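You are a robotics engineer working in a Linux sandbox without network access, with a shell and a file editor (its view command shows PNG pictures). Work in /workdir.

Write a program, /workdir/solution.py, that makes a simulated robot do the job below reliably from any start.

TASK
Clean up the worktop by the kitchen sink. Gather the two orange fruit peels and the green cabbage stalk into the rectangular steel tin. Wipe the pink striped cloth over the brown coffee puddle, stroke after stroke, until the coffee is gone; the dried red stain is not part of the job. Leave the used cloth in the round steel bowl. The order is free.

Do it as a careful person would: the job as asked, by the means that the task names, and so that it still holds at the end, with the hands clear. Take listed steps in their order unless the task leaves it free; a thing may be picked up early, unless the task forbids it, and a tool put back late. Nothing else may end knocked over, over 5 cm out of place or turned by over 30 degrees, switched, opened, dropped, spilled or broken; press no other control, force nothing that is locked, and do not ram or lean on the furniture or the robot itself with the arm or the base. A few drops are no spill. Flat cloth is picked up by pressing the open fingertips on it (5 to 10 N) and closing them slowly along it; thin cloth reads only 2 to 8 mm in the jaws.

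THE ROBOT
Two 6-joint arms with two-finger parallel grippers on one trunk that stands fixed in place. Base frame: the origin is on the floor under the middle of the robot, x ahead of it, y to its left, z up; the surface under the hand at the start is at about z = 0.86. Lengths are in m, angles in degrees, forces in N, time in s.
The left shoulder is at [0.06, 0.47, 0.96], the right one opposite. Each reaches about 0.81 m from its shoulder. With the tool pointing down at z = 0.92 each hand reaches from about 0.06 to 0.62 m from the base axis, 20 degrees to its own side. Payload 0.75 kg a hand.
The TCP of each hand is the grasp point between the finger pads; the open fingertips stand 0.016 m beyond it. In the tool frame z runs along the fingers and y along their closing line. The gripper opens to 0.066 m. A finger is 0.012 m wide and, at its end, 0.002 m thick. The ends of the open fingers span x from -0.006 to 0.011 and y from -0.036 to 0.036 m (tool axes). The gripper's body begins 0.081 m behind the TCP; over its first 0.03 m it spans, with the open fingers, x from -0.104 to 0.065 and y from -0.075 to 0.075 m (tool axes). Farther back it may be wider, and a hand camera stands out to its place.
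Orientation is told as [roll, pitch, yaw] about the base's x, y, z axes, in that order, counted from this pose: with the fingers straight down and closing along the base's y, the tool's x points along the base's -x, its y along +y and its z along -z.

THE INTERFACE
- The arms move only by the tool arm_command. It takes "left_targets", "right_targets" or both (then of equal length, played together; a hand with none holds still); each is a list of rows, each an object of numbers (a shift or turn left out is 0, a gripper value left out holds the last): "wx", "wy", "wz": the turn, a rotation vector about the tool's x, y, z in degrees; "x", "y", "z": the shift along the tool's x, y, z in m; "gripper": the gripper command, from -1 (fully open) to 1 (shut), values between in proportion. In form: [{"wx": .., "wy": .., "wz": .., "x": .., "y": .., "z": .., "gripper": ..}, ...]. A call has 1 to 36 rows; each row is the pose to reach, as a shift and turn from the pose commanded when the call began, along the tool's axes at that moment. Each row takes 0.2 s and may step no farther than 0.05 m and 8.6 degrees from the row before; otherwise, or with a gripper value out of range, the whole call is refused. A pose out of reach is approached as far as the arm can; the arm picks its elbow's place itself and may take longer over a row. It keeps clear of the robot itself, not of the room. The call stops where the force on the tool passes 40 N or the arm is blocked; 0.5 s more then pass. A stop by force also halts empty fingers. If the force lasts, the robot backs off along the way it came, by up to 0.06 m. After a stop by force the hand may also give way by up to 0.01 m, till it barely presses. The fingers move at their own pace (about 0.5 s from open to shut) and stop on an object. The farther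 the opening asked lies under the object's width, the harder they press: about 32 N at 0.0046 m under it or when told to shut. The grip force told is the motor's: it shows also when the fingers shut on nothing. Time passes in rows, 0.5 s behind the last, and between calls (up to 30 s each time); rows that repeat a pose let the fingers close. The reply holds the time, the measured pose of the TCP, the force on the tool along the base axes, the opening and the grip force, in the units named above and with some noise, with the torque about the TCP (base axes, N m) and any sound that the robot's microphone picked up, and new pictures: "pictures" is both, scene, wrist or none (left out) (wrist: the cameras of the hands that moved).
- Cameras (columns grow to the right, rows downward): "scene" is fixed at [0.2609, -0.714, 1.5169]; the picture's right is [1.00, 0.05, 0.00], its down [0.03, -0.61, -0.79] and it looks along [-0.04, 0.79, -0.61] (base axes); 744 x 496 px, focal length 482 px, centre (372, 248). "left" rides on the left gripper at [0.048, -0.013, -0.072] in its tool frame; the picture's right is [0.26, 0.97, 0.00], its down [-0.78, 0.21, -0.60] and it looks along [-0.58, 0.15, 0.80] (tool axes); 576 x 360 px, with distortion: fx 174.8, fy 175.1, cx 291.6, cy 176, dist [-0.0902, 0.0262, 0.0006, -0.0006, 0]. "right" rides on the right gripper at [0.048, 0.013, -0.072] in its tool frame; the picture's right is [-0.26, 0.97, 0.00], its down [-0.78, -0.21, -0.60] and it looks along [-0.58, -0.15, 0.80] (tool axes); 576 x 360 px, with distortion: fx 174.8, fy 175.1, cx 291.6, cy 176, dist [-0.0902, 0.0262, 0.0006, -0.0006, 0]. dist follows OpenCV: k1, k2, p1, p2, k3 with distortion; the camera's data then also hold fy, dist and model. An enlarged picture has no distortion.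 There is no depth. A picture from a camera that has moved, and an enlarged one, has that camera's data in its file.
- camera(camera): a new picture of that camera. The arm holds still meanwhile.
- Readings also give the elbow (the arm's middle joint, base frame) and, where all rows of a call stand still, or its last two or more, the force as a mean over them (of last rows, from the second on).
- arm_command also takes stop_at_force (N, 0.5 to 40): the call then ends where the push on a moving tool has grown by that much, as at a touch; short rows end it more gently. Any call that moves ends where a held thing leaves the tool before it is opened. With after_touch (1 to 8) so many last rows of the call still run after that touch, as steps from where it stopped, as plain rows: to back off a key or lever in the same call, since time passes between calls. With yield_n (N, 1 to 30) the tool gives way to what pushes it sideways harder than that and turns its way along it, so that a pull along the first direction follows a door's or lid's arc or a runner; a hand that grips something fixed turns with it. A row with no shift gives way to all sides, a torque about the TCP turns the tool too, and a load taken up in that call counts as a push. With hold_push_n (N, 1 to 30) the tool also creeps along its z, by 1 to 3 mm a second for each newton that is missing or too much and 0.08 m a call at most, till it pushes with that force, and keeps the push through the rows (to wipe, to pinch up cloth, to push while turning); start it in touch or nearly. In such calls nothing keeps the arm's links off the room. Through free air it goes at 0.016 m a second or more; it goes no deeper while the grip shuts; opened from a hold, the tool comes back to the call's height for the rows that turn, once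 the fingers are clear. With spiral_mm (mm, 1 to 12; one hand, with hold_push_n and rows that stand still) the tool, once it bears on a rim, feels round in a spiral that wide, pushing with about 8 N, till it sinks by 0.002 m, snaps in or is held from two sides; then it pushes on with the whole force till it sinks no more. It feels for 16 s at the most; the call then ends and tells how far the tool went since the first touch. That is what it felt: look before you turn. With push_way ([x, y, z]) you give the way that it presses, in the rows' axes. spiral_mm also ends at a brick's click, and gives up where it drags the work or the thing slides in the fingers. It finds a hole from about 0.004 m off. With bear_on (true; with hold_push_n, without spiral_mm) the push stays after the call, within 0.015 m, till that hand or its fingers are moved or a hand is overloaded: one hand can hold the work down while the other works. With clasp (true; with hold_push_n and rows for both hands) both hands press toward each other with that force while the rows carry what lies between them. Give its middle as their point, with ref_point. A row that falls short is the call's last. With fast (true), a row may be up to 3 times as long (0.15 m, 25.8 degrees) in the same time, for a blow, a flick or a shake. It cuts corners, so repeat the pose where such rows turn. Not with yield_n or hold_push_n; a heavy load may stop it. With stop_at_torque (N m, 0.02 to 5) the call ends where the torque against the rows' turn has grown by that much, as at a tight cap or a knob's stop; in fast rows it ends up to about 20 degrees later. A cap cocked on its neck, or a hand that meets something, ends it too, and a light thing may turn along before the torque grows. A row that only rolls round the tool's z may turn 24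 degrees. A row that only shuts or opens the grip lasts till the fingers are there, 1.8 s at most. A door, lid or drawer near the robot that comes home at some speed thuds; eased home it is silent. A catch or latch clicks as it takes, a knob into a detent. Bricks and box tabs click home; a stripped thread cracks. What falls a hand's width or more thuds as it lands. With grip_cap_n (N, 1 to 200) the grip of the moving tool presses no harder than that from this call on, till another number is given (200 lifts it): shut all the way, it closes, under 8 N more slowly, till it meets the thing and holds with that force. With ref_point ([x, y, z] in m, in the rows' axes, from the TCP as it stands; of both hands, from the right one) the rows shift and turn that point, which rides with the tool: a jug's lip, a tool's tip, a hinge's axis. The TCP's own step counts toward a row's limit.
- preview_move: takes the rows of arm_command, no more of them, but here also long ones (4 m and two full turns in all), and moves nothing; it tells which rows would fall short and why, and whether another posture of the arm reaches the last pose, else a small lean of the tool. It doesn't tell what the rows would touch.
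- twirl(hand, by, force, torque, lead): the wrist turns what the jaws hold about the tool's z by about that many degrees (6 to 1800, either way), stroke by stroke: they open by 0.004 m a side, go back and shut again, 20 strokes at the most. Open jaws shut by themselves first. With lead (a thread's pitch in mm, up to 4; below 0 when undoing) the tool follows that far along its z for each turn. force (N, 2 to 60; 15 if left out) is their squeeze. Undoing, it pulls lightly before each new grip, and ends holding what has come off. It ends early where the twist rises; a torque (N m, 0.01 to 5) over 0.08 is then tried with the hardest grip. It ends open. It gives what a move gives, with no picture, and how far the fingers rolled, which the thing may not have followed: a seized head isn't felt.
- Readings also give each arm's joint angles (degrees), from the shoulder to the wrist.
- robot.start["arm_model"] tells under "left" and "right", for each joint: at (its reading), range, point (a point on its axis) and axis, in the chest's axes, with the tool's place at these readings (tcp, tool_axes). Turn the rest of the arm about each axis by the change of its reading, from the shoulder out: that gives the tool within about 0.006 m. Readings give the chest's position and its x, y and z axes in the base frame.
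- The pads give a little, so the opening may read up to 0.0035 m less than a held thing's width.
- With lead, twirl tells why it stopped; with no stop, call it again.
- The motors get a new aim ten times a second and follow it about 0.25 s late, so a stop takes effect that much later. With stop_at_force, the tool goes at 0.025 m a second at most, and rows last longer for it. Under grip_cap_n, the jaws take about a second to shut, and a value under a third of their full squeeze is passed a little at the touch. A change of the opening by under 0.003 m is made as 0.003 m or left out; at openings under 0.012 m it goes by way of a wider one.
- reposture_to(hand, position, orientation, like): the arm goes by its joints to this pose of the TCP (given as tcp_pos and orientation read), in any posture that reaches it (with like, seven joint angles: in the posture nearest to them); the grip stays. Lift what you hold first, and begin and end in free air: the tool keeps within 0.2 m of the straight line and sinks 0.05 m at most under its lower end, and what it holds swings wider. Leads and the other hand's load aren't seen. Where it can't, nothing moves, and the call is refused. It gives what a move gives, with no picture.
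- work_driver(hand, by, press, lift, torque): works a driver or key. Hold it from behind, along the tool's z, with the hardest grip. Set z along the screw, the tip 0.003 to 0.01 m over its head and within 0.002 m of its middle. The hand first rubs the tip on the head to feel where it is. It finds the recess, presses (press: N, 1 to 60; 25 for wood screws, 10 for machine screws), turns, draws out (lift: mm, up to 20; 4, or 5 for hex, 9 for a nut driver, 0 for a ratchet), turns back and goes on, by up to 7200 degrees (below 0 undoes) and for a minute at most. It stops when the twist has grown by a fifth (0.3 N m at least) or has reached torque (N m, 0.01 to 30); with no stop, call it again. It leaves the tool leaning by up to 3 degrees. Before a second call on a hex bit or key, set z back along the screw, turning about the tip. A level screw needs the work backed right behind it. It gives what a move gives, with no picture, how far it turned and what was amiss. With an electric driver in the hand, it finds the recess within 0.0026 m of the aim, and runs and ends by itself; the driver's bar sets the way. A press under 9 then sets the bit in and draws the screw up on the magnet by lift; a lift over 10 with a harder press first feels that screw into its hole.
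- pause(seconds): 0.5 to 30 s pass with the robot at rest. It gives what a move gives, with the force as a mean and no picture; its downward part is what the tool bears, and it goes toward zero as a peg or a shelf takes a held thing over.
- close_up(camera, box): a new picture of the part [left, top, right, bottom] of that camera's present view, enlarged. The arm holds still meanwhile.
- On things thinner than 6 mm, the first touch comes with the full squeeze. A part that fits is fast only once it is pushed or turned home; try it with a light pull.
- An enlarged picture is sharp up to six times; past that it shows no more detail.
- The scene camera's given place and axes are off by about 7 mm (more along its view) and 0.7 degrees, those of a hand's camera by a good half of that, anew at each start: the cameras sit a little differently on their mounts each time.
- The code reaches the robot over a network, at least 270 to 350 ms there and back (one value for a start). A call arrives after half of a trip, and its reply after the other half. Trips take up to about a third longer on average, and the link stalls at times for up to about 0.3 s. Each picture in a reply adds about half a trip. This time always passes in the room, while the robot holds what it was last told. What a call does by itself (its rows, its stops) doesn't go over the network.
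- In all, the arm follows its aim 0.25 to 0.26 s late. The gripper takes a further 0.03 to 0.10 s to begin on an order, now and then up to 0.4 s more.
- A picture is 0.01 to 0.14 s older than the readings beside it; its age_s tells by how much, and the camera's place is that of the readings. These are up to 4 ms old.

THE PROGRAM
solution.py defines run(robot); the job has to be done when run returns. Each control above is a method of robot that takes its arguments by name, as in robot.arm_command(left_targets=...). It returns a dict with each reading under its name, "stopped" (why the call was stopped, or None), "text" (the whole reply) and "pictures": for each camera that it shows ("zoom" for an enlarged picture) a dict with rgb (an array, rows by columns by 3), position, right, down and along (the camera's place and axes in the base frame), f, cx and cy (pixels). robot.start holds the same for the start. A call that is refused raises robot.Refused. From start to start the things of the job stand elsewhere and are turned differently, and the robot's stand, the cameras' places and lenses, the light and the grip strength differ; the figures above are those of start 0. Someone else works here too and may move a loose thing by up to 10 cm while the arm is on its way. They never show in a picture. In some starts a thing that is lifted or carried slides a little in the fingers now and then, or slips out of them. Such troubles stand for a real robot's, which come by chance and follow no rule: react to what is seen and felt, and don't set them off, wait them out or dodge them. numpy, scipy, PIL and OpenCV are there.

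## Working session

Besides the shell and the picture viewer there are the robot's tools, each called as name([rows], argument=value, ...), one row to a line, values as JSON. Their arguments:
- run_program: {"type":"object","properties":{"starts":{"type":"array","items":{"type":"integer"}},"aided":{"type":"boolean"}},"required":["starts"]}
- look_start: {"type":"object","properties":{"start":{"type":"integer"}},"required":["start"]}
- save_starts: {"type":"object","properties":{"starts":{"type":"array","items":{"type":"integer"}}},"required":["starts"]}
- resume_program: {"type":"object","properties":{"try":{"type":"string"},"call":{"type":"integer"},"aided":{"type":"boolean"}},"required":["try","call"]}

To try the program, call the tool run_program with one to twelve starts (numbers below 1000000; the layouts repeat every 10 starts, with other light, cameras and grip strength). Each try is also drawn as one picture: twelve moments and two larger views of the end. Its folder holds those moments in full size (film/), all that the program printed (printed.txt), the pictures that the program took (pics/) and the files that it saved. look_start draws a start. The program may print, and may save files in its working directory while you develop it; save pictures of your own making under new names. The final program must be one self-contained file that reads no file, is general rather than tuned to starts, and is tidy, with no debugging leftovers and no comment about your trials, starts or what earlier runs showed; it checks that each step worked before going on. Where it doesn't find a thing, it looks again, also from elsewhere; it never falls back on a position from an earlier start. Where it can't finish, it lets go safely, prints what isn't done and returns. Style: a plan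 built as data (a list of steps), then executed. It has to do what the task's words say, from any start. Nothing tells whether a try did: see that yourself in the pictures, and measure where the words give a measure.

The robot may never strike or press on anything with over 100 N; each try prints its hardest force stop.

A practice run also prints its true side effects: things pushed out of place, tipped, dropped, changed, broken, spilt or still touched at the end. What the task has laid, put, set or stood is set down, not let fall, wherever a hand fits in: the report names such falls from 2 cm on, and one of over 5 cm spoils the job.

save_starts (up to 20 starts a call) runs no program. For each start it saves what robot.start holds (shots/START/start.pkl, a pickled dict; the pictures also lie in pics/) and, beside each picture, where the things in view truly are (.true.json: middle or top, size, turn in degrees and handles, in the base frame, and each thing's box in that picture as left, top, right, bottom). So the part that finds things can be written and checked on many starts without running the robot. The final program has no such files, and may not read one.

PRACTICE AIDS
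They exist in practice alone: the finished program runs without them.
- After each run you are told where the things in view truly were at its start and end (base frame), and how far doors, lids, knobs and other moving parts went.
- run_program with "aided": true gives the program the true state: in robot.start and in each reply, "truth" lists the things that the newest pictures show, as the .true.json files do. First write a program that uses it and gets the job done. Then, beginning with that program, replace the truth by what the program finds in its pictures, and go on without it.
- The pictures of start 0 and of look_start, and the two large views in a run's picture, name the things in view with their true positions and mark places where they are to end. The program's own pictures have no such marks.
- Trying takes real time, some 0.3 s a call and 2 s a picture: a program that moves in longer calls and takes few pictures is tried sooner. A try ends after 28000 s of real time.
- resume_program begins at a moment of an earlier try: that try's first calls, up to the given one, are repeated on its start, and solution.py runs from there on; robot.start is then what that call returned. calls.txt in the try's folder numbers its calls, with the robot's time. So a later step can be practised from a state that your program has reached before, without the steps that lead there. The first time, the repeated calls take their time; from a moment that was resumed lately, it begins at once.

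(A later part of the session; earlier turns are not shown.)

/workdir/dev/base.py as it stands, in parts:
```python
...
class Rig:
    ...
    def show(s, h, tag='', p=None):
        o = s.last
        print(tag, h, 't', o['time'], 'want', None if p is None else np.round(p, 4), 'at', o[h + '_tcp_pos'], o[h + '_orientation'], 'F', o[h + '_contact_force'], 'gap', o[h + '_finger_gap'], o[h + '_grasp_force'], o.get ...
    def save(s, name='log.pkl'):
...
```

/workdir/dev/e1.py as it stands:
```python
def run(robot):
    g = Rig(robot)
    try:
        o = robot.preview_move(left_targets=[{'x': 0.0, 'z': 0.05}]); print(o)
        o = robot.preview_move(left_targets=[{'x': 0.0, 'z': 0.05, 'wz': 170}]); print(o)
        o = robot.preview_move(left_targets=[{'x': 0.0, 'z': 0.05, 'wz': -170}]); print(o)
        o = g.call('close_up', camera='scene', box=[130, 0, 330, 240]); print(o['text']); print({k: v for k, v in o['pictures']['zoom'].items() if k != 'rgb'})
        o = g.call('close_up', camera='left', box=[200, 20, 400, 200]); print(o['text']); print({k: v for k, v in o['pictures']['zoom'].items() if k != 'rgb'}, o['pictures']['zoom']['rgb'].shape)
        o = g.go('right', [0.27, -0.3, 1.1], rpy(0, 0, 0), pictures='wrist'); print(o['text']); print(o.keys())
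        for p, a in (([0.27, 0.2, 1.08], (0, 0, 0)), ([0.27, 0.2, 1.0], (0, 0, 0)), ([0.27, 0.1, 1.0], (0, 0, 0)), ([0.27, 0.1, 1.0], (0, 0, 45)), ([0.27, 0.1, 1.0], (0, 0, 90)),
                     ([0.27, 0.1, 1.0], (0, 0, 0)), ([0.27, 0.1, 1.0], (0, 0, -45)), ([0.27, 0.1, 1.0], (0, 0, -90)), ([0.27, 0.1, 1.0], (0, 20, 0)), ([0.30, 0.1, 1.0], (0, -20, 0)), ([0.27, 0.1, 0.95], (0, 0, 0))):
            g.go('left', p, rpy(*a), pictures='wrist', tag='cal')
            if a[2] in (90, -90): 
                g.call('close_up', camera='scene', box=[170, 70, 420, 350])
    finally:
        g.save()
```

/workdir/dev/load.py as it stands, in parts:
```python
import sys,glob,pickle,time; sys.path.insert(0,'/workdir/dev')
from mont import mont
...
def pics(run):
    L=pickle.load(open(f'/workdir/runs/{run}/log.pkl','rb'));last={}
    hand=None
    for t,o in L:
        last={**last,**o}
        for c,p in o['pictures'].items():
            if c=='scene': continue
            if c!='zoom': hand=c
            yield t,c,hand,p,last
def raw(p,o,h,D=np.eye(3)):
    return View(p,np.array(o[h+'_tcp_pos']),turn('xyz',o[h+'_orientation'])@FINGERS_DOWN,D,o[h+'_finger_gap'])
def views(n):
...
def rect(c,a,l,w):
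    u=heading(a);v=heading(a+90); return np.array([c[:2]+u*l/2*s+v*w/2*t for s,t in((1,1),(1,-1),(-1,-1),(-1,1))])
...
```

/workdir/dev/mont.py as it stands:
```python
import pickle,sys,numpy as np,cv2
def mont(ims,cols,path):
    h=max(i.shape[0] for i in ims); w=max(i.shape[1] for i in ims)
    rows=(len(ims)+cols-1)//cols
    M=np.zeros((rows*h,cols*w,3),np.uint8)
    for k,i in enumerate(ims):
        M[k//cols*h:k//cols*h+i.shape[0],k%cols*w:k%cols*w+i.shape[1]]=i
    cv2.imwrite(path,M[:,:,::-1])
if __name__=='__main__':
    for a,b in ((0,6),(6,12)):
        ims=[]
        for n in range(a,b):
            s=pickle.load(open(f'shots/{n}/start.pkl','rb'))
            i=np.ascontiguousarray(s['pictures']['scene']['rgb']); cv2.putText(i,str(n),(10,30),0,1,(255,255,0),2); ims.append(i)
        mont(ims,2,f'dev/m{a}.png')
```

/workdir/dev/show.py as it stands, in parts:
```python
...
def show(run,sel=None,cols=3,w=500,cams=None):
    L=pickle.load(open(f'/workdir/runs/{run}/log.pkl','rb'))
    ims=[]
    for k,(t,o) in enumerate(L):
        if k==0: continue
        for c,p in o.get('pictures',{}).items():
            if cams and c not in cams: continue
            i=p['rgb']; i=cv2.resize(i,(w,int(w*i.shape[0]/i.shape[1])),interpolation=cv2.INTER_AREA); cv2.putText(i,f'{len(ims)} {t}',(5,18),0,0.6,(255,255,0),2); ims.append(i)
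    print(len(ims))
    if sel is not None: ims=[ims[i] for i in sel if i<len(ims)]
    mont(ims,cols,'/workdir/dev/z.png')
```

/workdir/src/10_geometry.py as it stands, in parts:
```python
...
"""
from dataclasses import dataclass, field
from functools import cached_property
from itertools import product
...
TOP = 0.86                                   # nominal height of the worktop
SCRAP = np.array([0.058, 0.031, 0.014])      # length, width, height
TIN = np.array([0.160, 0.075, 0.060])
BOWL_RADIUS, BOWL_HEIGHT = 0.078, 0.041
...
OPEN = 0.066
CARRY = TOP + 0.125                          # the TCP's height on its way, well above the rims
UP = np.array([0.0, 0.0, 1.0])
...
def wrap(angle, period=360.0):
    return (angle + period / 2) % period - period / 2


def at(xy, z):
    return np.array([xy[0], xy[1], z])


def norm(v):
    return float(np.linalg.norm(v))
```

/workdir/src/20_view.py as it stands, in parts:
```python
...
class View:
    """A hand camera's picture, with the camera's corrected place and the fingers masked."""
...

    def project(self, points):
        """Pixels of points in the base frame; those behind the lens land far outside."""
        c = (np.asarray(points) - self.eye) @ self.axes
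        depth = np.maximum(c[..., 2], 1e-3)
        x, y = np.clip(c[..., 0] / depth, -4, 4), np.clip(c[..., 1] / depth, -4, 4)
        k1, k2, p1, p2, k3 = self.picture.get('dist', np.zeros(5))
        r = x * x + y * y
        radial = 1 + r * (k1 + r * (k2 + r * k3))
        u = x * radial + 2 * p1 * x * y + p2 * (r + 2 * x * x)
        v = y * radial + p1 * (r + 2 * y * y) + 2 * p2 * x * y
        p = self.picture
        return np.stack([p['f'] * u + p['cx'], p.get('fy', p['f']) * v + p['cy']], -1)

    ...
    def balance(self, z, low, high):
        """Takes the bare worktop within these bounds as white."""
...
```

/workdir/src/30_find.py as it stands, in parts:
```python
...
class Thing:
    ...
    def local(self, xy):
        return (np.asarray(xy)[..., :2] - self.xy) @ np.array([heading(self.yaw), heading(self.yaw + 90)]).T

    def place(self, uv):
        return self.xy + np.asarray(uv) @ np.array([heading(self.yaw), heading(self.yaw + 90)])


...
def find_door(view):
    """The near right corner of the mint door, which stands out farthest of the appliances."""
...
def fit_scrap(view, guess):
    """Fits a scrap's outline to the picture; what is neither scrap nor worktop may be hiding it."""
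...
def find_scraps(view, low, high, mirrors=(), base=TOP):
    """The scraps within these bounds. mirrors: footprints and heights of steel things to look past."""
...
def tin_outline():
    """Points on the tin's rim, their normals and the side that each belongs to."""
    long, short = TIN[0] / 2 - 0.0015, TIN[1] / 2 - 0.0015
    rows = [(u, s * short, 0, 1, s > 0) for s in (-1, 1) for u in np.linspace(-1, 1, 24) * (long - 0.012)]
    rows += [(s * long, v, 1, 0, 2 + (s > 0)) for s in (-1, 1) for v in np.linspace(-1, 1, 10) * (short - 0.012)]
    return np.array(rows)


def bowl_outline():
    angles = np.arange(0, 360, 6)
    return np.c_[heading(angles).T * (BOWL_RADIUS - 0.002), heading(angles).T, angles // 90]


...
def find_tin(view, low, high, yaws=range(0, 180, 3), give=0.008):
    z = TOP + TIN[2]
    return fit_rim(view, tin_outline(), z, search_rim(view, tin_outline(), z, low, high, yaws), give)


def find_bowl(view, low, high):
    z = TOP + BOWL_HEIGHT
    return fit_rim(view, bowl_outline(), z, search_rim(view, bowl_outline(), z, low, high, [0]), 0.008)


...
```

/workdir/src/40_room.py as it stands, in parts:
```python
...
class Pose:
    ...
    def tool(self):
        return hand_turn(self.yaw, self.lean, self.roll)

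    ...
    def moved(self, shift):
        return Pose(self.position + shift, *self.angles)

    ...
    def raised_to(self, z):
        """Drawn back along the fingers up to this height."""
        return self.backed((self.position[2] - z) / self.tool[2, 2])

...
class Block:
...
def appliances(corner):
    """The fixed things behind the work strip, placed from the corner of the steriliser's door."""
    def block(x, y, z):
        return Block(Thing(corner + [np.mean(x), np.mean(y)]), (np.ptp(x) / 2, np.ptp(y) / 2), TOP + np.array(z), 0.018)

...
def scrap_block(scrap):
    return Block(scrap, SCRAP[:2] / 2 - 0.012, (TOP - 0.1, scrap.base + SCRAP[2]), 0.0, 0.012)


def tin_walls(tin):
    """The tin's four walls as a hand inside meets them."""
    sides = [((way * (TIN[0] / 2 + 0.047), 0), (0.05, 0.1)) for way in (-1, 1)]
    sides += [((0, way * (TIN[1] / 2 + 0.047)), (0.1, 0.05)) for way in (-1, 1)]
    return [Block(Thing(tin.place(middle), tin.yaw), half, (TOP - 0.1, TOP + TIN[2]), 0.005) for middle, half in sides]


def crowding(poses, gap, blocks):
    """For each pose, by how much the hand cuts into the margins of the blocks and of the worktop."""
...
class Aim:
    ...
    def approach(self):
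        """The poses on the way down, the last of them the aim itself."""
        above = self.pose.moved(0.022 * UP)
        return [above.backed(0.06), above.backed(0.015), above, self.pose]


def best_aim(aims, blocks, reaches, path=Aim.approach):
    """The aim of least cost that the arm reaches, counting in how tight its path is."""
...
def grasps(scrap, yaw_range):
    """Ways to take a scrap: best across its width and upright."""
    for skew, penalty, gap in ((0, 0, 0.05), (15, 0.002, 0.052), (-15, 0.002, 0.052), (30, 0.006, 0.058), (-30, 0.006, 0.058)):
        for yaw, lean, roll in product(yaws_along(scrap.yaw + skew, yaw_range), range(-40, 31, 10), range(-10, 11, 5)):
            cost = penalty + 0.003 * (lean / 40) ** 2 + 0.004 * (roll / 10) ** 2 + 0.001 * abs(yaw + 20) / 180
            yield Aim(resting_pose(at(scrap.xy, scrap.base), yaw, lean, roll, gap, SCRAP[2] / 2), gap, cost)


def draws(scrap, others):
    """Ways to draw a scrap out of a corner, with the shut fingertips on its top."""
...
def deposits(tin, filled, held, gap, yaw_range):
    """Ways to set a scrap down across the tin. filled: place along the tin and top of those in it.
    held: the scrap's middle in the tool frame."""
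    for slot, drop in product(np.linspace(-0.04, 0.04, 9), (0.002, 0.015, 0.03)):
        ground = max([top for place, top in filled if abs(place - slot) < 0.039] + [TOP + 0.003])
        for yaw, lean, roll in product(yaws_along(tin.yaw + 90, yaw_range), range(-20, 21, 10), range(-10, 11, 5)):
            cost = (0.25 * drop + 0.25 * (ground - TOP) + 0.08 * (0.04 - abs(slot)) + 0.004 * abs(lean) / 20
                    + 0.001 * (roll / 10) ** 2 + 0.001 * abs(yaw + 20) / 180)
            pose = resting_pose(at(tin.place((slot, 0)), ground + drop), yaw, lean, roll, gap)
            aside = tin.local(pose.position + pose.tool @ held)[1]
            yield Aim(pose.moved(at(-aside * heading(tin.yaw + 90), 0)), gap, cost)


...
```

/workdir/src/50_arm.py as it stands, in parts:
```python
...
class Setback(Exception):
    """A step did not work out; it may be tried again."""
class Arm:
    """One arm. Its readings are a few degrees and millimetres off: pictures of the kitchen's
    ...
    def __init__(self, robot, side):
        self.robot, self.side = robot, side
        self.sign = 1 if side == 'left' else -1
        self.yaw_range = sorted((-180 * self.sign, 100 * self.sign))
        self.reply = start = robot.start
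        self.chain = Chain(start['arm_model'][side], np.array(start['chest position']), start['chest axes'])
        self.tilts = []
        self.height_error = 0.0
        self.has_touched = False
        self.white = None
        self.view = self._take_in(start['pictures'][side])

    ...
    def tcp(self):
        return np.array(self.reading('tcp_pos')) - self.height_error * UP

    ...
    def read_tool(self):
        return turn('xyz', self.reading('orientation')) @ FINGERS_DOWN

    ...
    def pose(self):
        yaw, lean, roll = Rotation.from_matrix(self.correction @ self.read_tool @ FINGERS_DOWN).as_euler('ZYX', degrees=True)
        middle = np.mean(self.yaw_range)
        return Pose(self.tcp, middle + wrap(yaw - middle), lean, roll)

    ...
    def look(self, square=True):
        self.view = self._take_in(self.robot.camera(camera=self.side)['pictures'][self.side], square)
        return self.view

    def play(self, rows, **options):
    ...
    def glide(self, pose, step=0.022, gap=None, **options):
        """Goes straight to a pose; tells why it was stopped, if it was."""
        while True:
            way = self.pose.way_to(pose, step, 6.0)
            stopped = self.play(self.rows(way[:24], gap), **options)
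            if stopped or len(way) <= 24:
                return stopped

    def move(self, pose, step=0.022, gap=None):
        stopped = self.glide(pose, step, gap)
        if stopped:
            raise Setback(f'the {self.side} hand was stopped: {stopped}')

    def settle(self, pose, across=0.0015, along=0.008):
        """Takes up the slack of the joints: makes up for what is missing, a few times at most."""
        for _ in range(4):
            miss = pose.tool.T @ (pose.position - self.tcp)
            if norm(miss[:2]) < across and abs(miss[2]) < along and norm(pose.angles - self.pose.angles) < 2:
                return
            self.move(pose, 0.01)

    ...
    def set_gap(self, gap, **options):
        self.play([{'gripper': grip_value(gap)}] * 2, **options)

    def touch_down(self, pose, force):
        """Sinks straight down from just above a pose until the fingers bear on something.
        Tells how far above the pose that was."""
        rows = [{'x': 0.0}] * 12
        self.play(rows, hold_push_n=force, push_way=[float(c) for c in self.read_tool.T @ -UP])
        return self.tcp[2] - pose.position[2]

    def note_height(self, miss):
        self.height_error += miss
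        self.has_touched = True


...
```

```bash
cd /workdir && python - <<'EOF'
p='src/40_room.py'; s=open(p).read()
s=s.replace("(0.002, 0.015, 0.03)):","(0.002, 0.012, 0.026)):")
s=s.replace("ground + drop), yaw, lean, roll, gap)","ground + drop), yaw, lean, roll, gap, SCRAP[2] / 2)")
open(p,'w').write(s)
p='src/20_view.py'; s=open(p).read()
s=s.replace('''    def project(self, points):''','''    def carried_back(self, pose):
        """This picture as if the hand were at that pose: what it holds shows where it was taken."""
        other, swing = copy(self), pose.tool @ self.tool.T
        other.axes, other.eye = swing @ self.axes, pose.position + swing @ (self.eye - self.tcp)
        return other

    def project(self, points):''')
open(p,'w').write(s)
p='src/10_geometry.py'; s=open(p).read()
s=s.replace("from dataclasses import dataclass, field\n","from copy import copy\nfrom dataclasses import dataclass, replace\n")
open(p,'w').write(s)
p='src/50_arm.py'; s=open(p).read()
s=s.replace("""        self.view = self._take_in(self.robot.camera(camera=self.side)['pictures'][self.side], square)
        return self.view
""","""        self.reply = {**self.reply, **self.robot.camera(camera=self.side)}
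        return self._take_in(self.reply['pictures'][self.side], square)
""").replace("""        self.white = None
        self.view = self._take_in(start['pictures'][side])""","""        self._take_in(start['pictures'][side])""").replace("[{'x': 0.0}] * 12","[{'x': 0.0}] * 14")
open(p,'w').write(s)
EOF
cat > src/60_job.py <<'EOF'
# ---------------------------------------------------------------- the job

class Job:
    """What is known of the worktop, and the steps that work on it."""

    def __init__(self, robot):
        self.left, self.right = Arm(robot, 'left'), Arm(robot, 'right')
        self.corner = None          # of the steriliser's door
        self.tin = self.bowl = None
        self.scraps = []            # those last seen outside the tin
        self.filled = []            # place along the tin and top of those in it
        self.held = None            # the middle of a held scrap in the tool frame

    # ---- getting about

    def rims(self):
        return [block(thing) for block, thing in ((tin_block, self.tin), (bowl_block, self.bowl)) if thing]

    def travel(self, arm, pose, gap=None):
        arm.travel(pose, appliances(self.corner) + self.rims(), self.corner[0] - 0.16, gap)

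    def lookout(self, arm, y):
        """A pose high over the front of the worktop, from which the hand sees the whole strip."""
        return Pose(np.array([self.corner[0] - 0.19, y, TOP + 0.25]), -15.0 * arm.sign, -12.0)

    def look_from(self, arm, y):
        self.travel(arm, self.lookout(arm, y))
        return arm.look()

    def strip(self, y, reach, inset=0.0):
        """Bounds of the free strip of worktop around y."""
        return (np.array([self.corner[0] - 0.22 + inset, y - reach]), np.array([self.corner[0] + 0.01 - inset, y + reach]))

    def find_appliances(self):
        self.right.move(Pose(np.array([0.24, -0.35, TOP + 0.26]), 15.0, -15.0))
        for y, lean in ((0.1, -15), (0.02, -15), (0.18, -15), (0.1, -28)):
            self.left.move(Pose(np.array([0.24, y, TOP + 0.26]), -15.0, lean))
            self.corner = find_door(self.left.look())
            if self.corner is not None:
                return
        raise Setback('the appliances were not seen')

    # ---- the scraps

    def note_things(self, view):
        """Notes the tin, the bowl and the scraps that a view from a lookout shows."""
        y = view.eye[1]
        tin = find_tin(view, *self.strip(y + 0.05, 0.22, 0.03))
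        if tin.score > 0.33:
            self.tin = tin
        bowl = find_bowl(view, *self.strip(y - 0.03, 0.13, 0.05))
        if bowl.score > 0.27:
            self.bowl = bowl
        mirrors = [(self.tin.place(tin_outline()[:, :2] * 1.08), TIN[2])] if self.tin else []
        mirrors += [(self.bowl.place(bowl_outline()[:, :2] * 1.04), BOWL_HEIGHT)] if self.bowl else []
        self.scraps = find_scraps(view, *self.strip(y, 0.25), mirrors)

    def find_vessels(self):
        for offset in (-0.12, 0.1, 0.22, -0.2, 0.0):
            self.note_things(self.look_from(self.left, self.corner[1] + offset))
            if self.tin and self.bowl and offset > 0:
                return
        if not self.tin:
            raise Setback('the tin was not seen')

    def next_scrap(self):
        """The scrap nearest to the robot, whose going makes room for the others; None if none is left."""
        for offset in (0.02, 0.15, -0.12, 0.28):
            self.note_things(self.look_from(self.left, self.corner[1] + offset))
            if self.scraps:
                return min(self.scraps, key=lambda scrap: scrap.xy[0])
        return None

    def come_down_on(self, scrap, aim, blocks):
        """Brings the fingers down to the aim, following the scrap by eye. Tells where the scrap lay."""
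        arm = self.left
        self.travel(arm, aim.approach()[0], aim.gap)
        for stage, slack in ((0, 0.025), (1, 0.012)):
            arm.settle(aim.approach()[stage], 0.004 - 0.002 * stage)
            found = [s for s in find_scraps(arm.look(), scrap.xy - 0.05, scrap.xy + 0.05, base=scrap.base)
                     if s.kind == scrap.kind and norm(s.xy - scrap.xy) < slack and abs(wrap(s.yaw - scrap.yaw, 180)) < 25]
            if not found:
                raise Setback('the scrap is no longer where it was')
            seen = max(found, key=lambda s: s.score)
            aim.pose = aim.pose.moved(at(seen.xy - scrap.xy, 0))
            scrap = seen
            if crowding(aim.approach(), aim.gap, blocks).max() > aim.tight + 0.01:
                raise Setback('the scrap lies in a tighter place than it seemed')
        above = aim.approach()[2]
        arm.move(above, 0.01)
        arm.settle(above, along=0.006)
        miss = arm.touch_down(aim.pose, 2.0)
        if abs(miss) > (0.008 if arm.has_touched else 0.016):
            raise Setback('the fingers did not come down as far as they should')
        return scrap, miss

    def draw_out(self, scrap, others):
        arm, blocks = self.left, appliances(self.corner) + others
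        aim = best_aim(draws(scrap, others), blocks, arm.reaches)
        self.come_down_on(scrap, aim, blocks)
        arm.glide(arm.pose.moved(aim.then), 0.008, hold_push_n=2.0, push_way=arm.downward())
        arm.move(arm.pose.moved(0.03 * UP), 0.01)

    def pick(self, scrap, aim, blocks):
        arm = self.left
        scrap, miss = self.come_down_on(scrap, aim, blocks)
        arm.set_gap(0.0, grip_cap_n=5.0)
        if not 0.015 < arm.gap < aim.gap - 0.002:
            raise Setback('the fingers did not close on the scrap')
        arm.note_height(miss)
        taken = arm.pose
        arm.move(taken.moved(0.025 * UP), 0.01)
        arm.move(arm.pose.raised_to(CARRY), 0.015)
        held = fit_scrap(arm.look(square=False).carried_back(taken), scrap)
        if arm.gap < 0.012 or held.score < 0.3:
            raise Setback('the scrap did not come up with the hand')
        self.held = taken.tool.T @ (at(held.xy, held.base + SCRAP[2] / 2) - taken.position)

    def tin_again(self):
        """Looks at the tin anew; tells how far it lies from where it was thought to be."""
        view, known = self.left.look(), self.tin
        tin = find_tin(view, known.xy - 0.02, known.xy + 0.02, known.yaw + np.arange(-9, 10, 3), 0.004)
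        if tin.score < 0.3:
            tin = find_tin(view, *self.strip(known.xy[1], 0.13, 0.03))
        if tin.score < 0.3:
            raise Setback('the tin was not seen')
        self.tin = replace(tin, yaw=known.yaw + wrap(tin.yaw - known.yaw, 180))
        return norm(tin.xy - known.xy) + 0.001 * abs(self.tin.yaw - known.yaw)

    def deposit(self):
        arm = self.left
        gap = arm.gap + 0.009
        aim = best_aim(deposits(self.tin, self.filled, self.held, gap, arm.yaw_range),
                       appliances(self.corner) + tin_walls(self.tin), arm.reaches, plumb_line)
        for z, slack in ((TOP + 0.17, 0.02), (TOP + TIN[2] + 0.04, 0.01)):
            hover = replace(aim.pose, position=at(aim.pose.position, max(z, aim.pose.position[2] + 0.02)))
            self.travel(arm, hover) if slack > 0.01 else arm.move(hover, 0.015)
            arm.settle(hover, 0.004)
            before = self.tin
            if self.tin_again() > slack:
                raise Setback('the tin is no longer where it was')
            aim.pose = replace(aim.pose, position=at(self.tin.place(before.local(aim.pose.position)), aim.pose.position[2]),
                               yaw=aim.pose.yaw + self.tin.yaw - before.yaw)
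        hover = replace(aim.pose, position=at(aim.pose.position, arm.tcp[2] - 0.008))
        arm.move(hover, 0.008)
        arm.settle(hover)
        arm.glide(aim.pose, 0.006, stop_at_force=12.0)
        if arm.tcp[2] - aim.pose.position[2] > 0.016:
            raise Setback('the scrap did not go down into the tin')
        middle = arm.tcp + arm.pose.tool @ self.held
        arm.set_gap(gap)
        self.held = None
        self.filled.append((self.tin.local(middle)[0], middle[2] + SCRAP[2] / 2 - 0.003))
        arm.move(arm.pose.moved((CARRY + 0.01 - arm.tcp[2]) * UP), 0.01)

    def gather_scrap(self):
        """Takes one scrap to the tin, unless none is left outside it."""
        arm = self.left
        if self.held is None or arm.gap < 0.012:
            self.held = None
            arm.set_gap(OPEN)
            for may_draw in (True, True, False):
                scrap = self.next_scrap()
                if scrap is None:
                    return
                others = self.rims() + [scrap_block(other) for other in self.scraps if other is not scrap]
                blocks = appliances(self.corner) + others
                aim = best_aim(grasps(scrap, arm.yaw_range), blocks, arm.reaches)
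                if aim and (aim.cost + 2 * aim.tight < 0.011 or not may_draw):
                    break
                self.draw_out(scrap, others)
            self.pick(scrap, aim, blocks)
        self.deposit()

EOF
python - <<'EOF'
p='/workdir/src/50_arm.py'; s=open(p).read()
s=s.replace("""push_way=[float(c) for c in self.read_tool.T @ -UP])""","push_way=self.downward())")
s=s.replace("    def touch_down(","""    def downward(self):
        return [float(c) for c in self.read_tool.T @ -UP]

    def touch_down(""")
open(p,'w').write(s)
EOF
cat > src/90_run.py <<'EOF'

@dataclass
class Step:
    name: str
    action: callable
    tries: int = 3


PLAN = [
    Step('find the appliances', Job.find_appliances, 1),
    Step('find the tin and the bowl', Job.find_vessels, 2),
    Step('gather the first scrap', Job.gather_scrap, 5),
    Step('gather the second scrap', Job.gather_scrap, 5),
    Step('gather the third scrap', Job.gather_scrap, 5),
]


def run(robot):
    job = Job(robot)
    for step in PLAN:
        for _ in range(step.tries):
            try:
                step.action(job)
                break
            except Setback as setback:
                print(f'{step.name}: {setback}')
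                job.left.move(job.left.pose.moved(max(CARRY - job.left.tcp[2], 0) * UP), 0.01)
        else:
            print('Not done:', step.name)
            return
EOF
cat > dev/debug.py <<'EOF'


# ======== development wrapper (not part of the final program) ========
import pickle as _pk, traceback as _tb, sys as _sys, time as _time
_LOG = []
_run = run
def note(*a, **k):
    _LOG.append(('note', a, k))
class _Proxy:
    def __init__(s, r):
        s._r = r; s.start = r.start; s.Refused = r.Refused; _LOG.append(('start', '', {}, r.start))
    def __getattr__(s, name):
        f = getattr(s._r, name)
        def call(**kw):
            fr = _sys._getframe(1); st = []
            while fr is not None and fr.f_code.co_name != 'run':
                st.append(fr.f_code.co_name); fr = fr.f_back
            out = f(**kw)
            _LOG.append((name, '/'.join(st[::-1]), kw, out))
            return out
        return call
def _plain(o):
    if hasattr(o, '__dataclass_fields__'): return {k: _plain(getattr(o, k)) for k in o.__dataclass_fields__}
    if isinstance(o, (list, tuple)): return [_plain(x) for x in o[:12]]
    if isinstance(o, np.ndarray) and o.size > 40: return ('array', o.shape, o.mean(0) if o.ndim == 2 else None)
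    return o
def _spy(name):
    f = globals()[name]
    def g(*a, **k):
        r = f(*a, **k); note(name, _plain(r)); return r
    globals()[name] = g
for _n in ('find_tin', 'find_bowl', 'find_scraps', 'find_door', 'best_aim', 'find_patch', 'coffee_left', 'cloth_middle'):
    if _n in globals(): _spy(_n)
_take = Arm._take_in
def _take_in(self, picture, square=True):
    v = _take(self, picture, square)
    note('view', dict(side=self.side, D=self.correction, h=self.height_error, tilt=self.tilts[-1] if square else None, tcp=self.tcp, tool=self.read_tool, gap=self.gap, angles=self.pose.angles))
    return v
Arm._take_in = _take_in
def run(robot):
    t0 = _time.process_time()
    try:
        _run(_Proxy(robot))
    except Exception:
        print(_tb.format_exc()[-900:])
    finally:
        _pk.dump(_LOG, open('log.pkl', 'wb'))
        print('cpu %.0f s' % (_time.process_time() - t0))
EOF
cat > dev/build.sh <<'EOF'
#!/bin/sh
cd /workdir
if [ "$1" = final ]; then cat src/*.py > solution.py; else cat src/*.py $@ dev/debug.py > solution.py; fi
python -m pyflakes solution.py 2>/dev/null; python -c "import ast;ast.parse(open('solution.py').read())"
EOF
chmod +x dev/build.sh; dev/build.sh; wc -l solution.py
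```

```text
1070 solution.py
```

run_program(starts=[4], aided=true)

```text
start 4: the program ran to its end; ended at 191 s after 108 calls; force stops 0; side effects: none; picture: runs/007_start4/film.png
truly, at the start (base frame, m): fruit peel middle [0.27, 0.118, 0.867], turned -103.0 degrees; steel loaf tin middle [0.351, 0.287, 0.89], turned 119.0 degrees; cabbage stalk middle [0.334, 0.104, 0.867], turned -90.0 degrees; fruit peel middle [0.42, 0.122, 0.867], turned -114.0 degrees; dish cloth middle [0.353, -0.203, 0.861], its own corners [[0.279, -0.123, 0.861], [0.274, -0.272, 0.862], [0.424, -0.28, 0.861], [0.428, -0.13, 0.862]], 100% lying open; scrap bowl middle [0.337, -0.038, 0.88], turned 179.0 degrees; UV steriliser start button middle [0.473, 0.16, 1.175], slid to -0.0 (shut 0.0, open 0.002); food waste dryer start button middle [0.468, -0.23, 1.03], slid to -0.0 (shut 0.0, open 0.002); steriliser door middle [0.466, 0.276, 1.009], turned to 0.0 degrees (shut 0.0, open 100.0); food waste dryer lid middle [0.598, -0.17, 1.124], turned to -0.0 degrees (shut 0.0, open 95.0); food waste dryer middle [0.6, -0.17, 0.97], turned -90.0 degrees; dishwasher program dial middle [0.256, -0.098, 0.737], turned to 0.0 degrees (shut 0.0, open 240.0); UV steriliser middle [0.615, 0.28, 1.035], turned -90.0 degrees
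truly, at the end (base frame, m): fruit peel middle [0.386, 0.293, 0.892], turned -77.0 degrees; steel loaf tin middle [0.351, 0.287, 0.89], turned 119.0 degrees; cabbage stalk middle [0.291, 0.063, 0.867], turned 63.0 degrees; fruit peel middle [0.42, 0.122, 0.867], turned -114.0 degrees; dish cloth middle [0.353, -0.203, 0.861], its own corners [[0.279, -0.123, 0.861], [0.274, -0.272, 0.862], [0.424, -0.28, 0.861], [0.428, -0.13, 0.862]], 100% lying open; scrap bowl middle [0.337, -0.038, 0.88], turned 179.0 degrees; steriliser door middle [0.466, 0.276, 1.009], turned to 0.0 degrees (shut 0.0, open 100.0); food waste dryer start button middle [0.468, -0.23, 1.03], slid to -0.0 (shut 0.0, open 0.002); UV steriliser start button middle [0.473, 0.16, 1.175], slid to -0.0 (shut 0.0, open 0.002); dishwasher program dial middle [0.256, -0.098, 0.737], turned to 0.0 degrees (shut 0.0, open 240.0); food waste dryer middle [0.6, -0.17, 0.97], turned -90.0 degrees; UV steriliser middle [0.615, 0.28, 1.035], turned -90.0 degrees; food waste dryer lid middle [0.598, -0.17, 1.124], turned to -0.0 degrees (shut 0.0, open 95.0); cutlery drawer middle [0.461, 0.361, 0.718], slid to 0.0 (shut 0.0, open 0.39)
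truly, parts that move: UV steriliser start button slides from 0 (shut) to 2 (open) mm: -0 at the start, -0 to -0 on the way, -0 at the end; food waste dryer start button slides from 0 (shut) to 2 (open) mm: -0 at the start, -0 to -0 on the way, -0 at the end; steriliser door turns from 0 (shut) to 100 (open) degrees: 0 at the start, 0 to 0 on the way, 0 at the end; food waste dryer lid turns from 0 (shut) to 95 (open) degrees: -0 at the start, -0 to -0 on the way, -0 at the end; dishwasher program dial turns from 0 (shut) to 240 (open) degrees: 0 at the start, 0 to 0 on the way, 0 at the end; dishwasher start button slides from 0 (shut) to 2 (open) mm: -0 at the start, -0 to -0 on the way, -0 at the end; dial turns from 0 (shut) to 355 (open) degrees: 0 at the start, 0 to 0 on the way, 0 at the end; cutlery drawer slides from 0 (shut) to 390 (open) mm: 0 at the start, 0 to 0 on the way, 0 at the end
gather the first scrap: the tin was not seen
gather the first scrap: the tin was not seen
gather the second scrap: the fingers did not come down as far as they should
gather the second scrap: the fingers did not come down as far as they should
gather the second scrap: the scrap did not come up with the hand
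gather the second scrap: the fingers did not come down as far as they should
gather the second scrap: the fingers did not come down as far as they should
Not done: gather the second scrap
cpu 7 s
```

```bash
cd /workdir && cat > dev/lg.py <<'EOF'
import sys,glob,os; sys.path.insert(0,'/workdir/dev')
from load import *
def rundir(r):
    r=str(r)
    if os.path.isdir(f'/workdir/runs/{r}'): return f'/workdir/runs/{r}'
    return sorted(glob.glob(f'/workdir/runs/*_start{r}'))[-1]
def load(r): return pickle.load(open(rundir(r)+'/log.pkl','rb'))
def f3(v,k=1000): return '('+','.join('%d'%round(x*k) for x in v)+')'
def th(d): return 'None' if d is None else f"{d['kind'][:1]}{f3(d['xy'])}{d['yaw']:.0f}° s{d['score']:.2f}"
def fmt(n,r):
    if n in('find_tin','find_bowl'): return th(r)
    if n=='find_scraps': return ' '.join(th(x) for x in r)
    if n=='best_aim': return 'None' if r is None else f"{f3(r['pose']['position'])} {r['pose']['yaw']:.0f},{r['pose']['lean']:.0f},{r['pose']['roll']:.0f} c{r['cost']*1000:.1f} t{r['tight']*1000:.1f}"
    if n=='view': return f"tilt {None if r['tilt'] is None else np.degrees(r['tilt']).round(1)} h {r['h']*1000:.1f}"
    return str(r)[:150]
SH={'fruit peel':'p','cabbage stalk':'s','steel loaf tin':'T','scrap bowl':'B','dish cloth':'C'}
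def truth(o): return ' '.join(f"{SH[t['name']]}{f3(t['centre'])}{t.get('yaw','')}"+(f"^{t['tilt']}" if t.get('tilt') else '') for t in o.get('truth',[]) if t['name'] in SH)
def dump(r,a=0,b=10**6,skip=('travel','settle')):
    L=load(r); k=0; pic=-1; last=''
    for e in L:
        if e[0]=='note':
            if a<=k<=b and e[1][0]!='view': print('      ',e[1][0],fmt(*e[1]))
            continue
        n,st,kw,o=e
        if n=='start': continue
        k+=1
        if n=='camera': pic+=1
        if not a<=k<=b: continue
        s=[x for x in st.split('/') if x not in('play','glide','move','run','<lambda>','<genexpr>','<listcomp>')]
        if n=='camera':
            t=truth(o); print(k,f'PIC{pic}','/'.join(s[-3:-1]),'TRUE '+t if t!=last else ''); last=t; continue
        if s and s[-1] in skip and not o['stopped']: continue
        h='left' if 'left_targets' in kw else 'right'
        print(k,h[0],'/'.join(s[-2:]),f3(o[h+'_tcp_pos']),f3(o[h+'_orientation'],1),'F',f3(o[h+'_contact_force'],1),'g%.1f/%.0f'%(o[h+'_finger_gap']*1000,o[h+'_grasp_force']),o['stopped'] or '')
def vws(r):
    L=load(r); out=[]; o=None
    for e in L:
        if e[0] in('camera',): o=e[3]; st=e[1]; pend=True
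        elif e[0]=='note' and e[1][0]=='view' and o is not None and pend:
            d=e[1][1]; p=o['pictures'][d['side']]; p=dict(p,position=p['position']-d['h']*UP)
            v=View(p,d['tcp'],d['tool'],d['D'],d['gap']); v.balance(TOP,(0.25,-0.55),(0.42,0.5)); v.st=st; v.d=d; v.o=o; v.notes=[]; out.append(v); pend=False
        elif e[0]=='note' and out: out[-1].notes.append(e[1])
    return out
def overlay(v,k=1):
    im=cv2.resize(v.rgb,None,fx=k,fy=k,interpolation=cv2.INTER_CUBIC)
    def dr(xy,z,c): cv2.polylines(im,[((v.project(np.c_[xy,np.full(len(xy),z)]).clip(-2000,2000)+.5)*k*8-4).astype(np.int32)],True,c,1,cv2.LINE_AA,3)
    def dense(P): return np.vstack([np.linspace(a,b,8) for a,b in zip(P,np.roll(P,-1,0))])
    for n,r in v.notes:
        if n=='find_tin': dr(dense(rect(r['xy'],r['yaw'],0.157,0.072)),TOP+TIN[2],(255,255,0) if r['score']>0.3 else (255,0,0))
        if n=='find_bowl': dr(r['xy']+bowl_outline()[:,:2],TOP+BOWL_HEIGHT,(0,255,255) if r['score']>0.27 else (255,0,0))
        if n=='find_scraps':
            for s in r: dr(Thing(s['xy'],s['yaw']).place(SCRAP_OUTLINE),s['base']+0.014,(0,0,255))
    return im
def sheet(r,sel=None,cols=3,k=1,path='/workdir/dev/z.png'):
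    V=vws(r); ims=[]
    for i in (range(len(V)) if sel is None else sel):
        if i>=len(V): continue
        im=overlay(V[i],k); cv2.putText(im,f"{i} {'/'.join(V[i].st.split('/')[-3:-1])}",(4,im.shape[0]-8),0,0.5,(255,255,0),1); ims.append(im)
    mont(ims,cols,path)
if __name__=='__main__':
    dump(sys.argv[1],*map(int,sys.argv[2:4]),skip=() if len(sys.argv)>4 else ('travel','settle'))
EOF
python dev/lg.py 4 0 75; python -c "
import sys; sys.path.insert(0,'dev')
from lg import *
sheet(4,range(0,15))"
```

```text
1 r find_appliances (240,-349,1121) (1,-14,14) F (5,6,10) g66.0/0 
2 l find_appliances (241,96,1112) (-2,-11,-11) F (8,-19,10) g66.0/0 
3 PIC0 find_appliances TRUE p(270,118,867)-103.0 T(351,287,890)119.0 s(334,104,867)-90.0 p(420,122,867)-114.0 C(353,-203,861) B(337,-38,880)179.0
       find_door [0.465 0.118]
5 PIC1 find_vessels/look_from 
       find_tin (343,277)28° s0.38
       find_bowl (339,-38)3° s0.44
       find_scraps p(432,123)70° s0.87 p(279,123)78° s0.87 s(343,107)-88° s0.78
7 PIC2 find_vessels/look_from 
       find_tin (346,283)29° s0.53
       find_bowl (364,251)4° s0.20
       find_scraps p(419,121)67° s0.82 p(269,117)75° s0.83 s(333,103)87° s0.76
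8 l gather_scrap/set_gap (279,215,1103) (-2,-8,-12) F (8,-12,6) g66.0/0 
10 PIC3 next_scrap/look_from 
       find_tin (349,288)30° s0.54
       find_bowl (341,-4)-2° s0.20
       find_scraps p(421,123)67° s0.85 p(270,119)77° s0.86 s(334,105)89° s0.78
       best_aim (270,117,876) -103,0,0 c0.5 t0.0
13 PIC4 pick/come_down_on 
       find_scraps p(262,119)79° s0.89
15 PIC5 pick/come_down_on 
       find_scraps p(263,118)80° s0.89
16 l pick/come_down_on (261,116,898) (-3,-3,-99) F (1,-1,6) g50.0/0 
17 l come_down_on/touch_down (261,116,886) (-3,-3,-99) F (2,-3,6) g50.0/0 
18 l pick/set_gap (260,116,884) (-3,-3,-99) F (1,-2,5) g29.3/4 
19 l gather_scrap/pick (257,121,891) (-4,-1,-99) F (0,-1,-10) g29.3/5 
20 l gather_scrap/pick (261,116,995) (-5,-1,-99) F (0,-1,-9) g29.3/4 
21 PIC6 gather_scrap/pick TRUE p(265,121,979)-107.0^2 T(351,287,890)119.0 s(334,104,867)-90.0 p(420,122,867)-114.0 C(353,-203,861) B(337,-38,880)179.0
       best_aim (378,296,884) -60,-10,5 c4.5 t0.0
24 PIC7 deposit/tin_again TRUE p(381,301,1024)-65.0^11 T(351,287,890)119.0 s(334,104,867)-90.0 p(420,122,867)-114.0 C(353,-203,861) B(337,-38,880)179.0
       find_tin (346,282)30° s0.50
25 l gather_scrap/deposit (374,290,982) (3,-14,-56) F (2,0,7) g29.3/4 
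27 PIC8 deposit/tin_again TRUE p(375,292,952)-67.0^12 T(351,287,890)119.0 s(334,104,867)-90.0 p(420,122,867)-114.0 C(353,-203,861) B(337,-38,880)179.0
       find_tin (353,287)30° s0.29
       find_tin (353,287)30° s0.30
28 l  (372,290,981) (1,-11,-57) F (-2,0,-9) g29.3/4 
       best_aim (374,290,884) -60,-10,5 c4.5 t0.0
30 PIC9 deposit/tin_again TRUE p(377,293,1020)-65.0^11 T(351,287,890)119.0 s(334,104,867)-90.0 p(420,122,867)-114.0 C(353,-203,861) B(337,-38,880)179.0
       find_tin (346,282)29° s0.52
31 l gather_scrap/deposit (376,288,989) (2,-14,-57) F (0,-1,7) g29.3/4 
33 PIC10 deposit/tin_again TRUE p(376,292,951)-67.0^11 T(351,287,890)119.0 s(334,104,867)-90.0 p(420,122,867)-114.0 C(353,-203,861) B(337,-38,880)179.0
       find_tin (353,288)28° s0.30
       find_tin (354,288)28° s0.30
34 l  (374,290,981) (0,-11,-57) F (-3,0,-8) g29.3/4 
       best_aim (375,290,884) -61,-10,5 c4.5 t0.0
36 PIC11 deposit/tin_again TRUE p(376,294,1020)-66.0^10 T(351,287,890)119.0 s(334,104,867)-90.0 p(420,122,867)-114.0 C(353,-203,861) B(337,-38,880)179.0
       find_tin (345,285)30° s0.50
37 l gather_scrap/deposit (378,291,988) (2,-14,-56) F (1,-1,6) g29.3/4 
39 PIC12 deposit/tin_again TRUE p(375,296,952)-66.0^11 T(351,287,890)119.0 s(334,104,867)-90.0 p(420,122,867)-114.0 C(353,-203,861) B(337,-38,880)179.0
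       find_tin (353,287)28° s0.31
40 l gather_scrap/deposit (378,296,957) (0,-12,-57) F (-11,4,-1) g29.3/4 
42 l gather_scrap/deposit (387,292,905) (2,-13,-58) F (-1,0,-4) g29.3/4 stopped in row 11 (left hand): the force on the tool changed by as much as was asked; the commanded pose now lies on the row's line, as far along as the tool got
43 l deposit/set_gap (385,292,905) (1,-13,-58) F (0,0,-3) g38.3/0 
44 l gather_scrap/deposit (384,294,996) (0,-12,-57) F (2,0,-9) g38.3/0 
45 l gather_scrap/set_gap (384,293,997) (0,-12,-57) F (3,0,-7) g66.0/0 
47 PIC13 next_scrap/look_from TRUE p(386,293,892)-77.0^54 T(351,287,890)119.0 s(334,104,867)-90.0 p(420,122,867)-114.0 C(353,-203,861) B(337,-38,880)179.0
       find_tin (344,279)28° s0.54
       find_bowl (328,-11)1° s0.21
       find_scraps p(416,121)67° s0.78 s(331,105)88° s0.70
       best_aim (331,103,876) -92,0,0 c0.4 t0.0
50 PIC14 pick/come_down_on 
       find_scraps s(329,108)86° s0.76
52 PIC15 pick/come_down_on 
       find_scraps s(329,109)87° s0.71
53 l pick/come_down_on (329,107,908) (-3,-3,-88) F (1,-2,6) g51.0/0 
54 l come_down_on/touch_down (330,107,898) (-3,-3,-88) F (2,-2,7) g51.0/0 
55 l  (329,108,971) (-5,-1,-88) F (0,0,-9) g51.0/0 
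56 l gather_scrap/set_gap (329,108,972) (-5,-1,-88) F (3,-4,-6) g66.0/0 
59 PIC16 next_scrap/look_from 
       find_tin (353,285)28° s0.54
       find_bowl (340,-4)3° s0.21
       find_scraps p(417,121)67° s0.77 s(332,106)87° s0.69
       best_aim (332,103,876) -93,0,0 c0.4 t0.0
63 PIC17 pick/come_down_on 
       find_scraps s(329,108)86° s0.75
65 PIC18 pick/come_down_on 
       find_scraps s(329,109)87° s0.71
66 l pick/come_down_on (327,106,908) (-4,-2,-89) F (1,-2,6) g51.0/0 
67 l come_down_on/touch_down (328,106,896) (-4,-2,-89) F (-1,-1,6) g51.0/0 
68 l  (327,107,972) (-6,0,-89) F (0,-1,-9) g51.0/0 
69 l gather_scrap/set_gap (327,107,973) (-6,-1,-89) F (4,-4,-6) g66.0/0 
72 PIC19 next_scrap/look_from 
       find_tin (345,278)28° s0.47
       find_bowl (316,-16)-0° s0.22
       find_scraps p(417,121)67° s0.77 s(332,105)88° s0.69
       best_aim (332,103,876) -92,0,0 c0.4 t0.0
75 PIC20 pick/come_down_on 
       find_scraps s(329,108)87° s0.75
```

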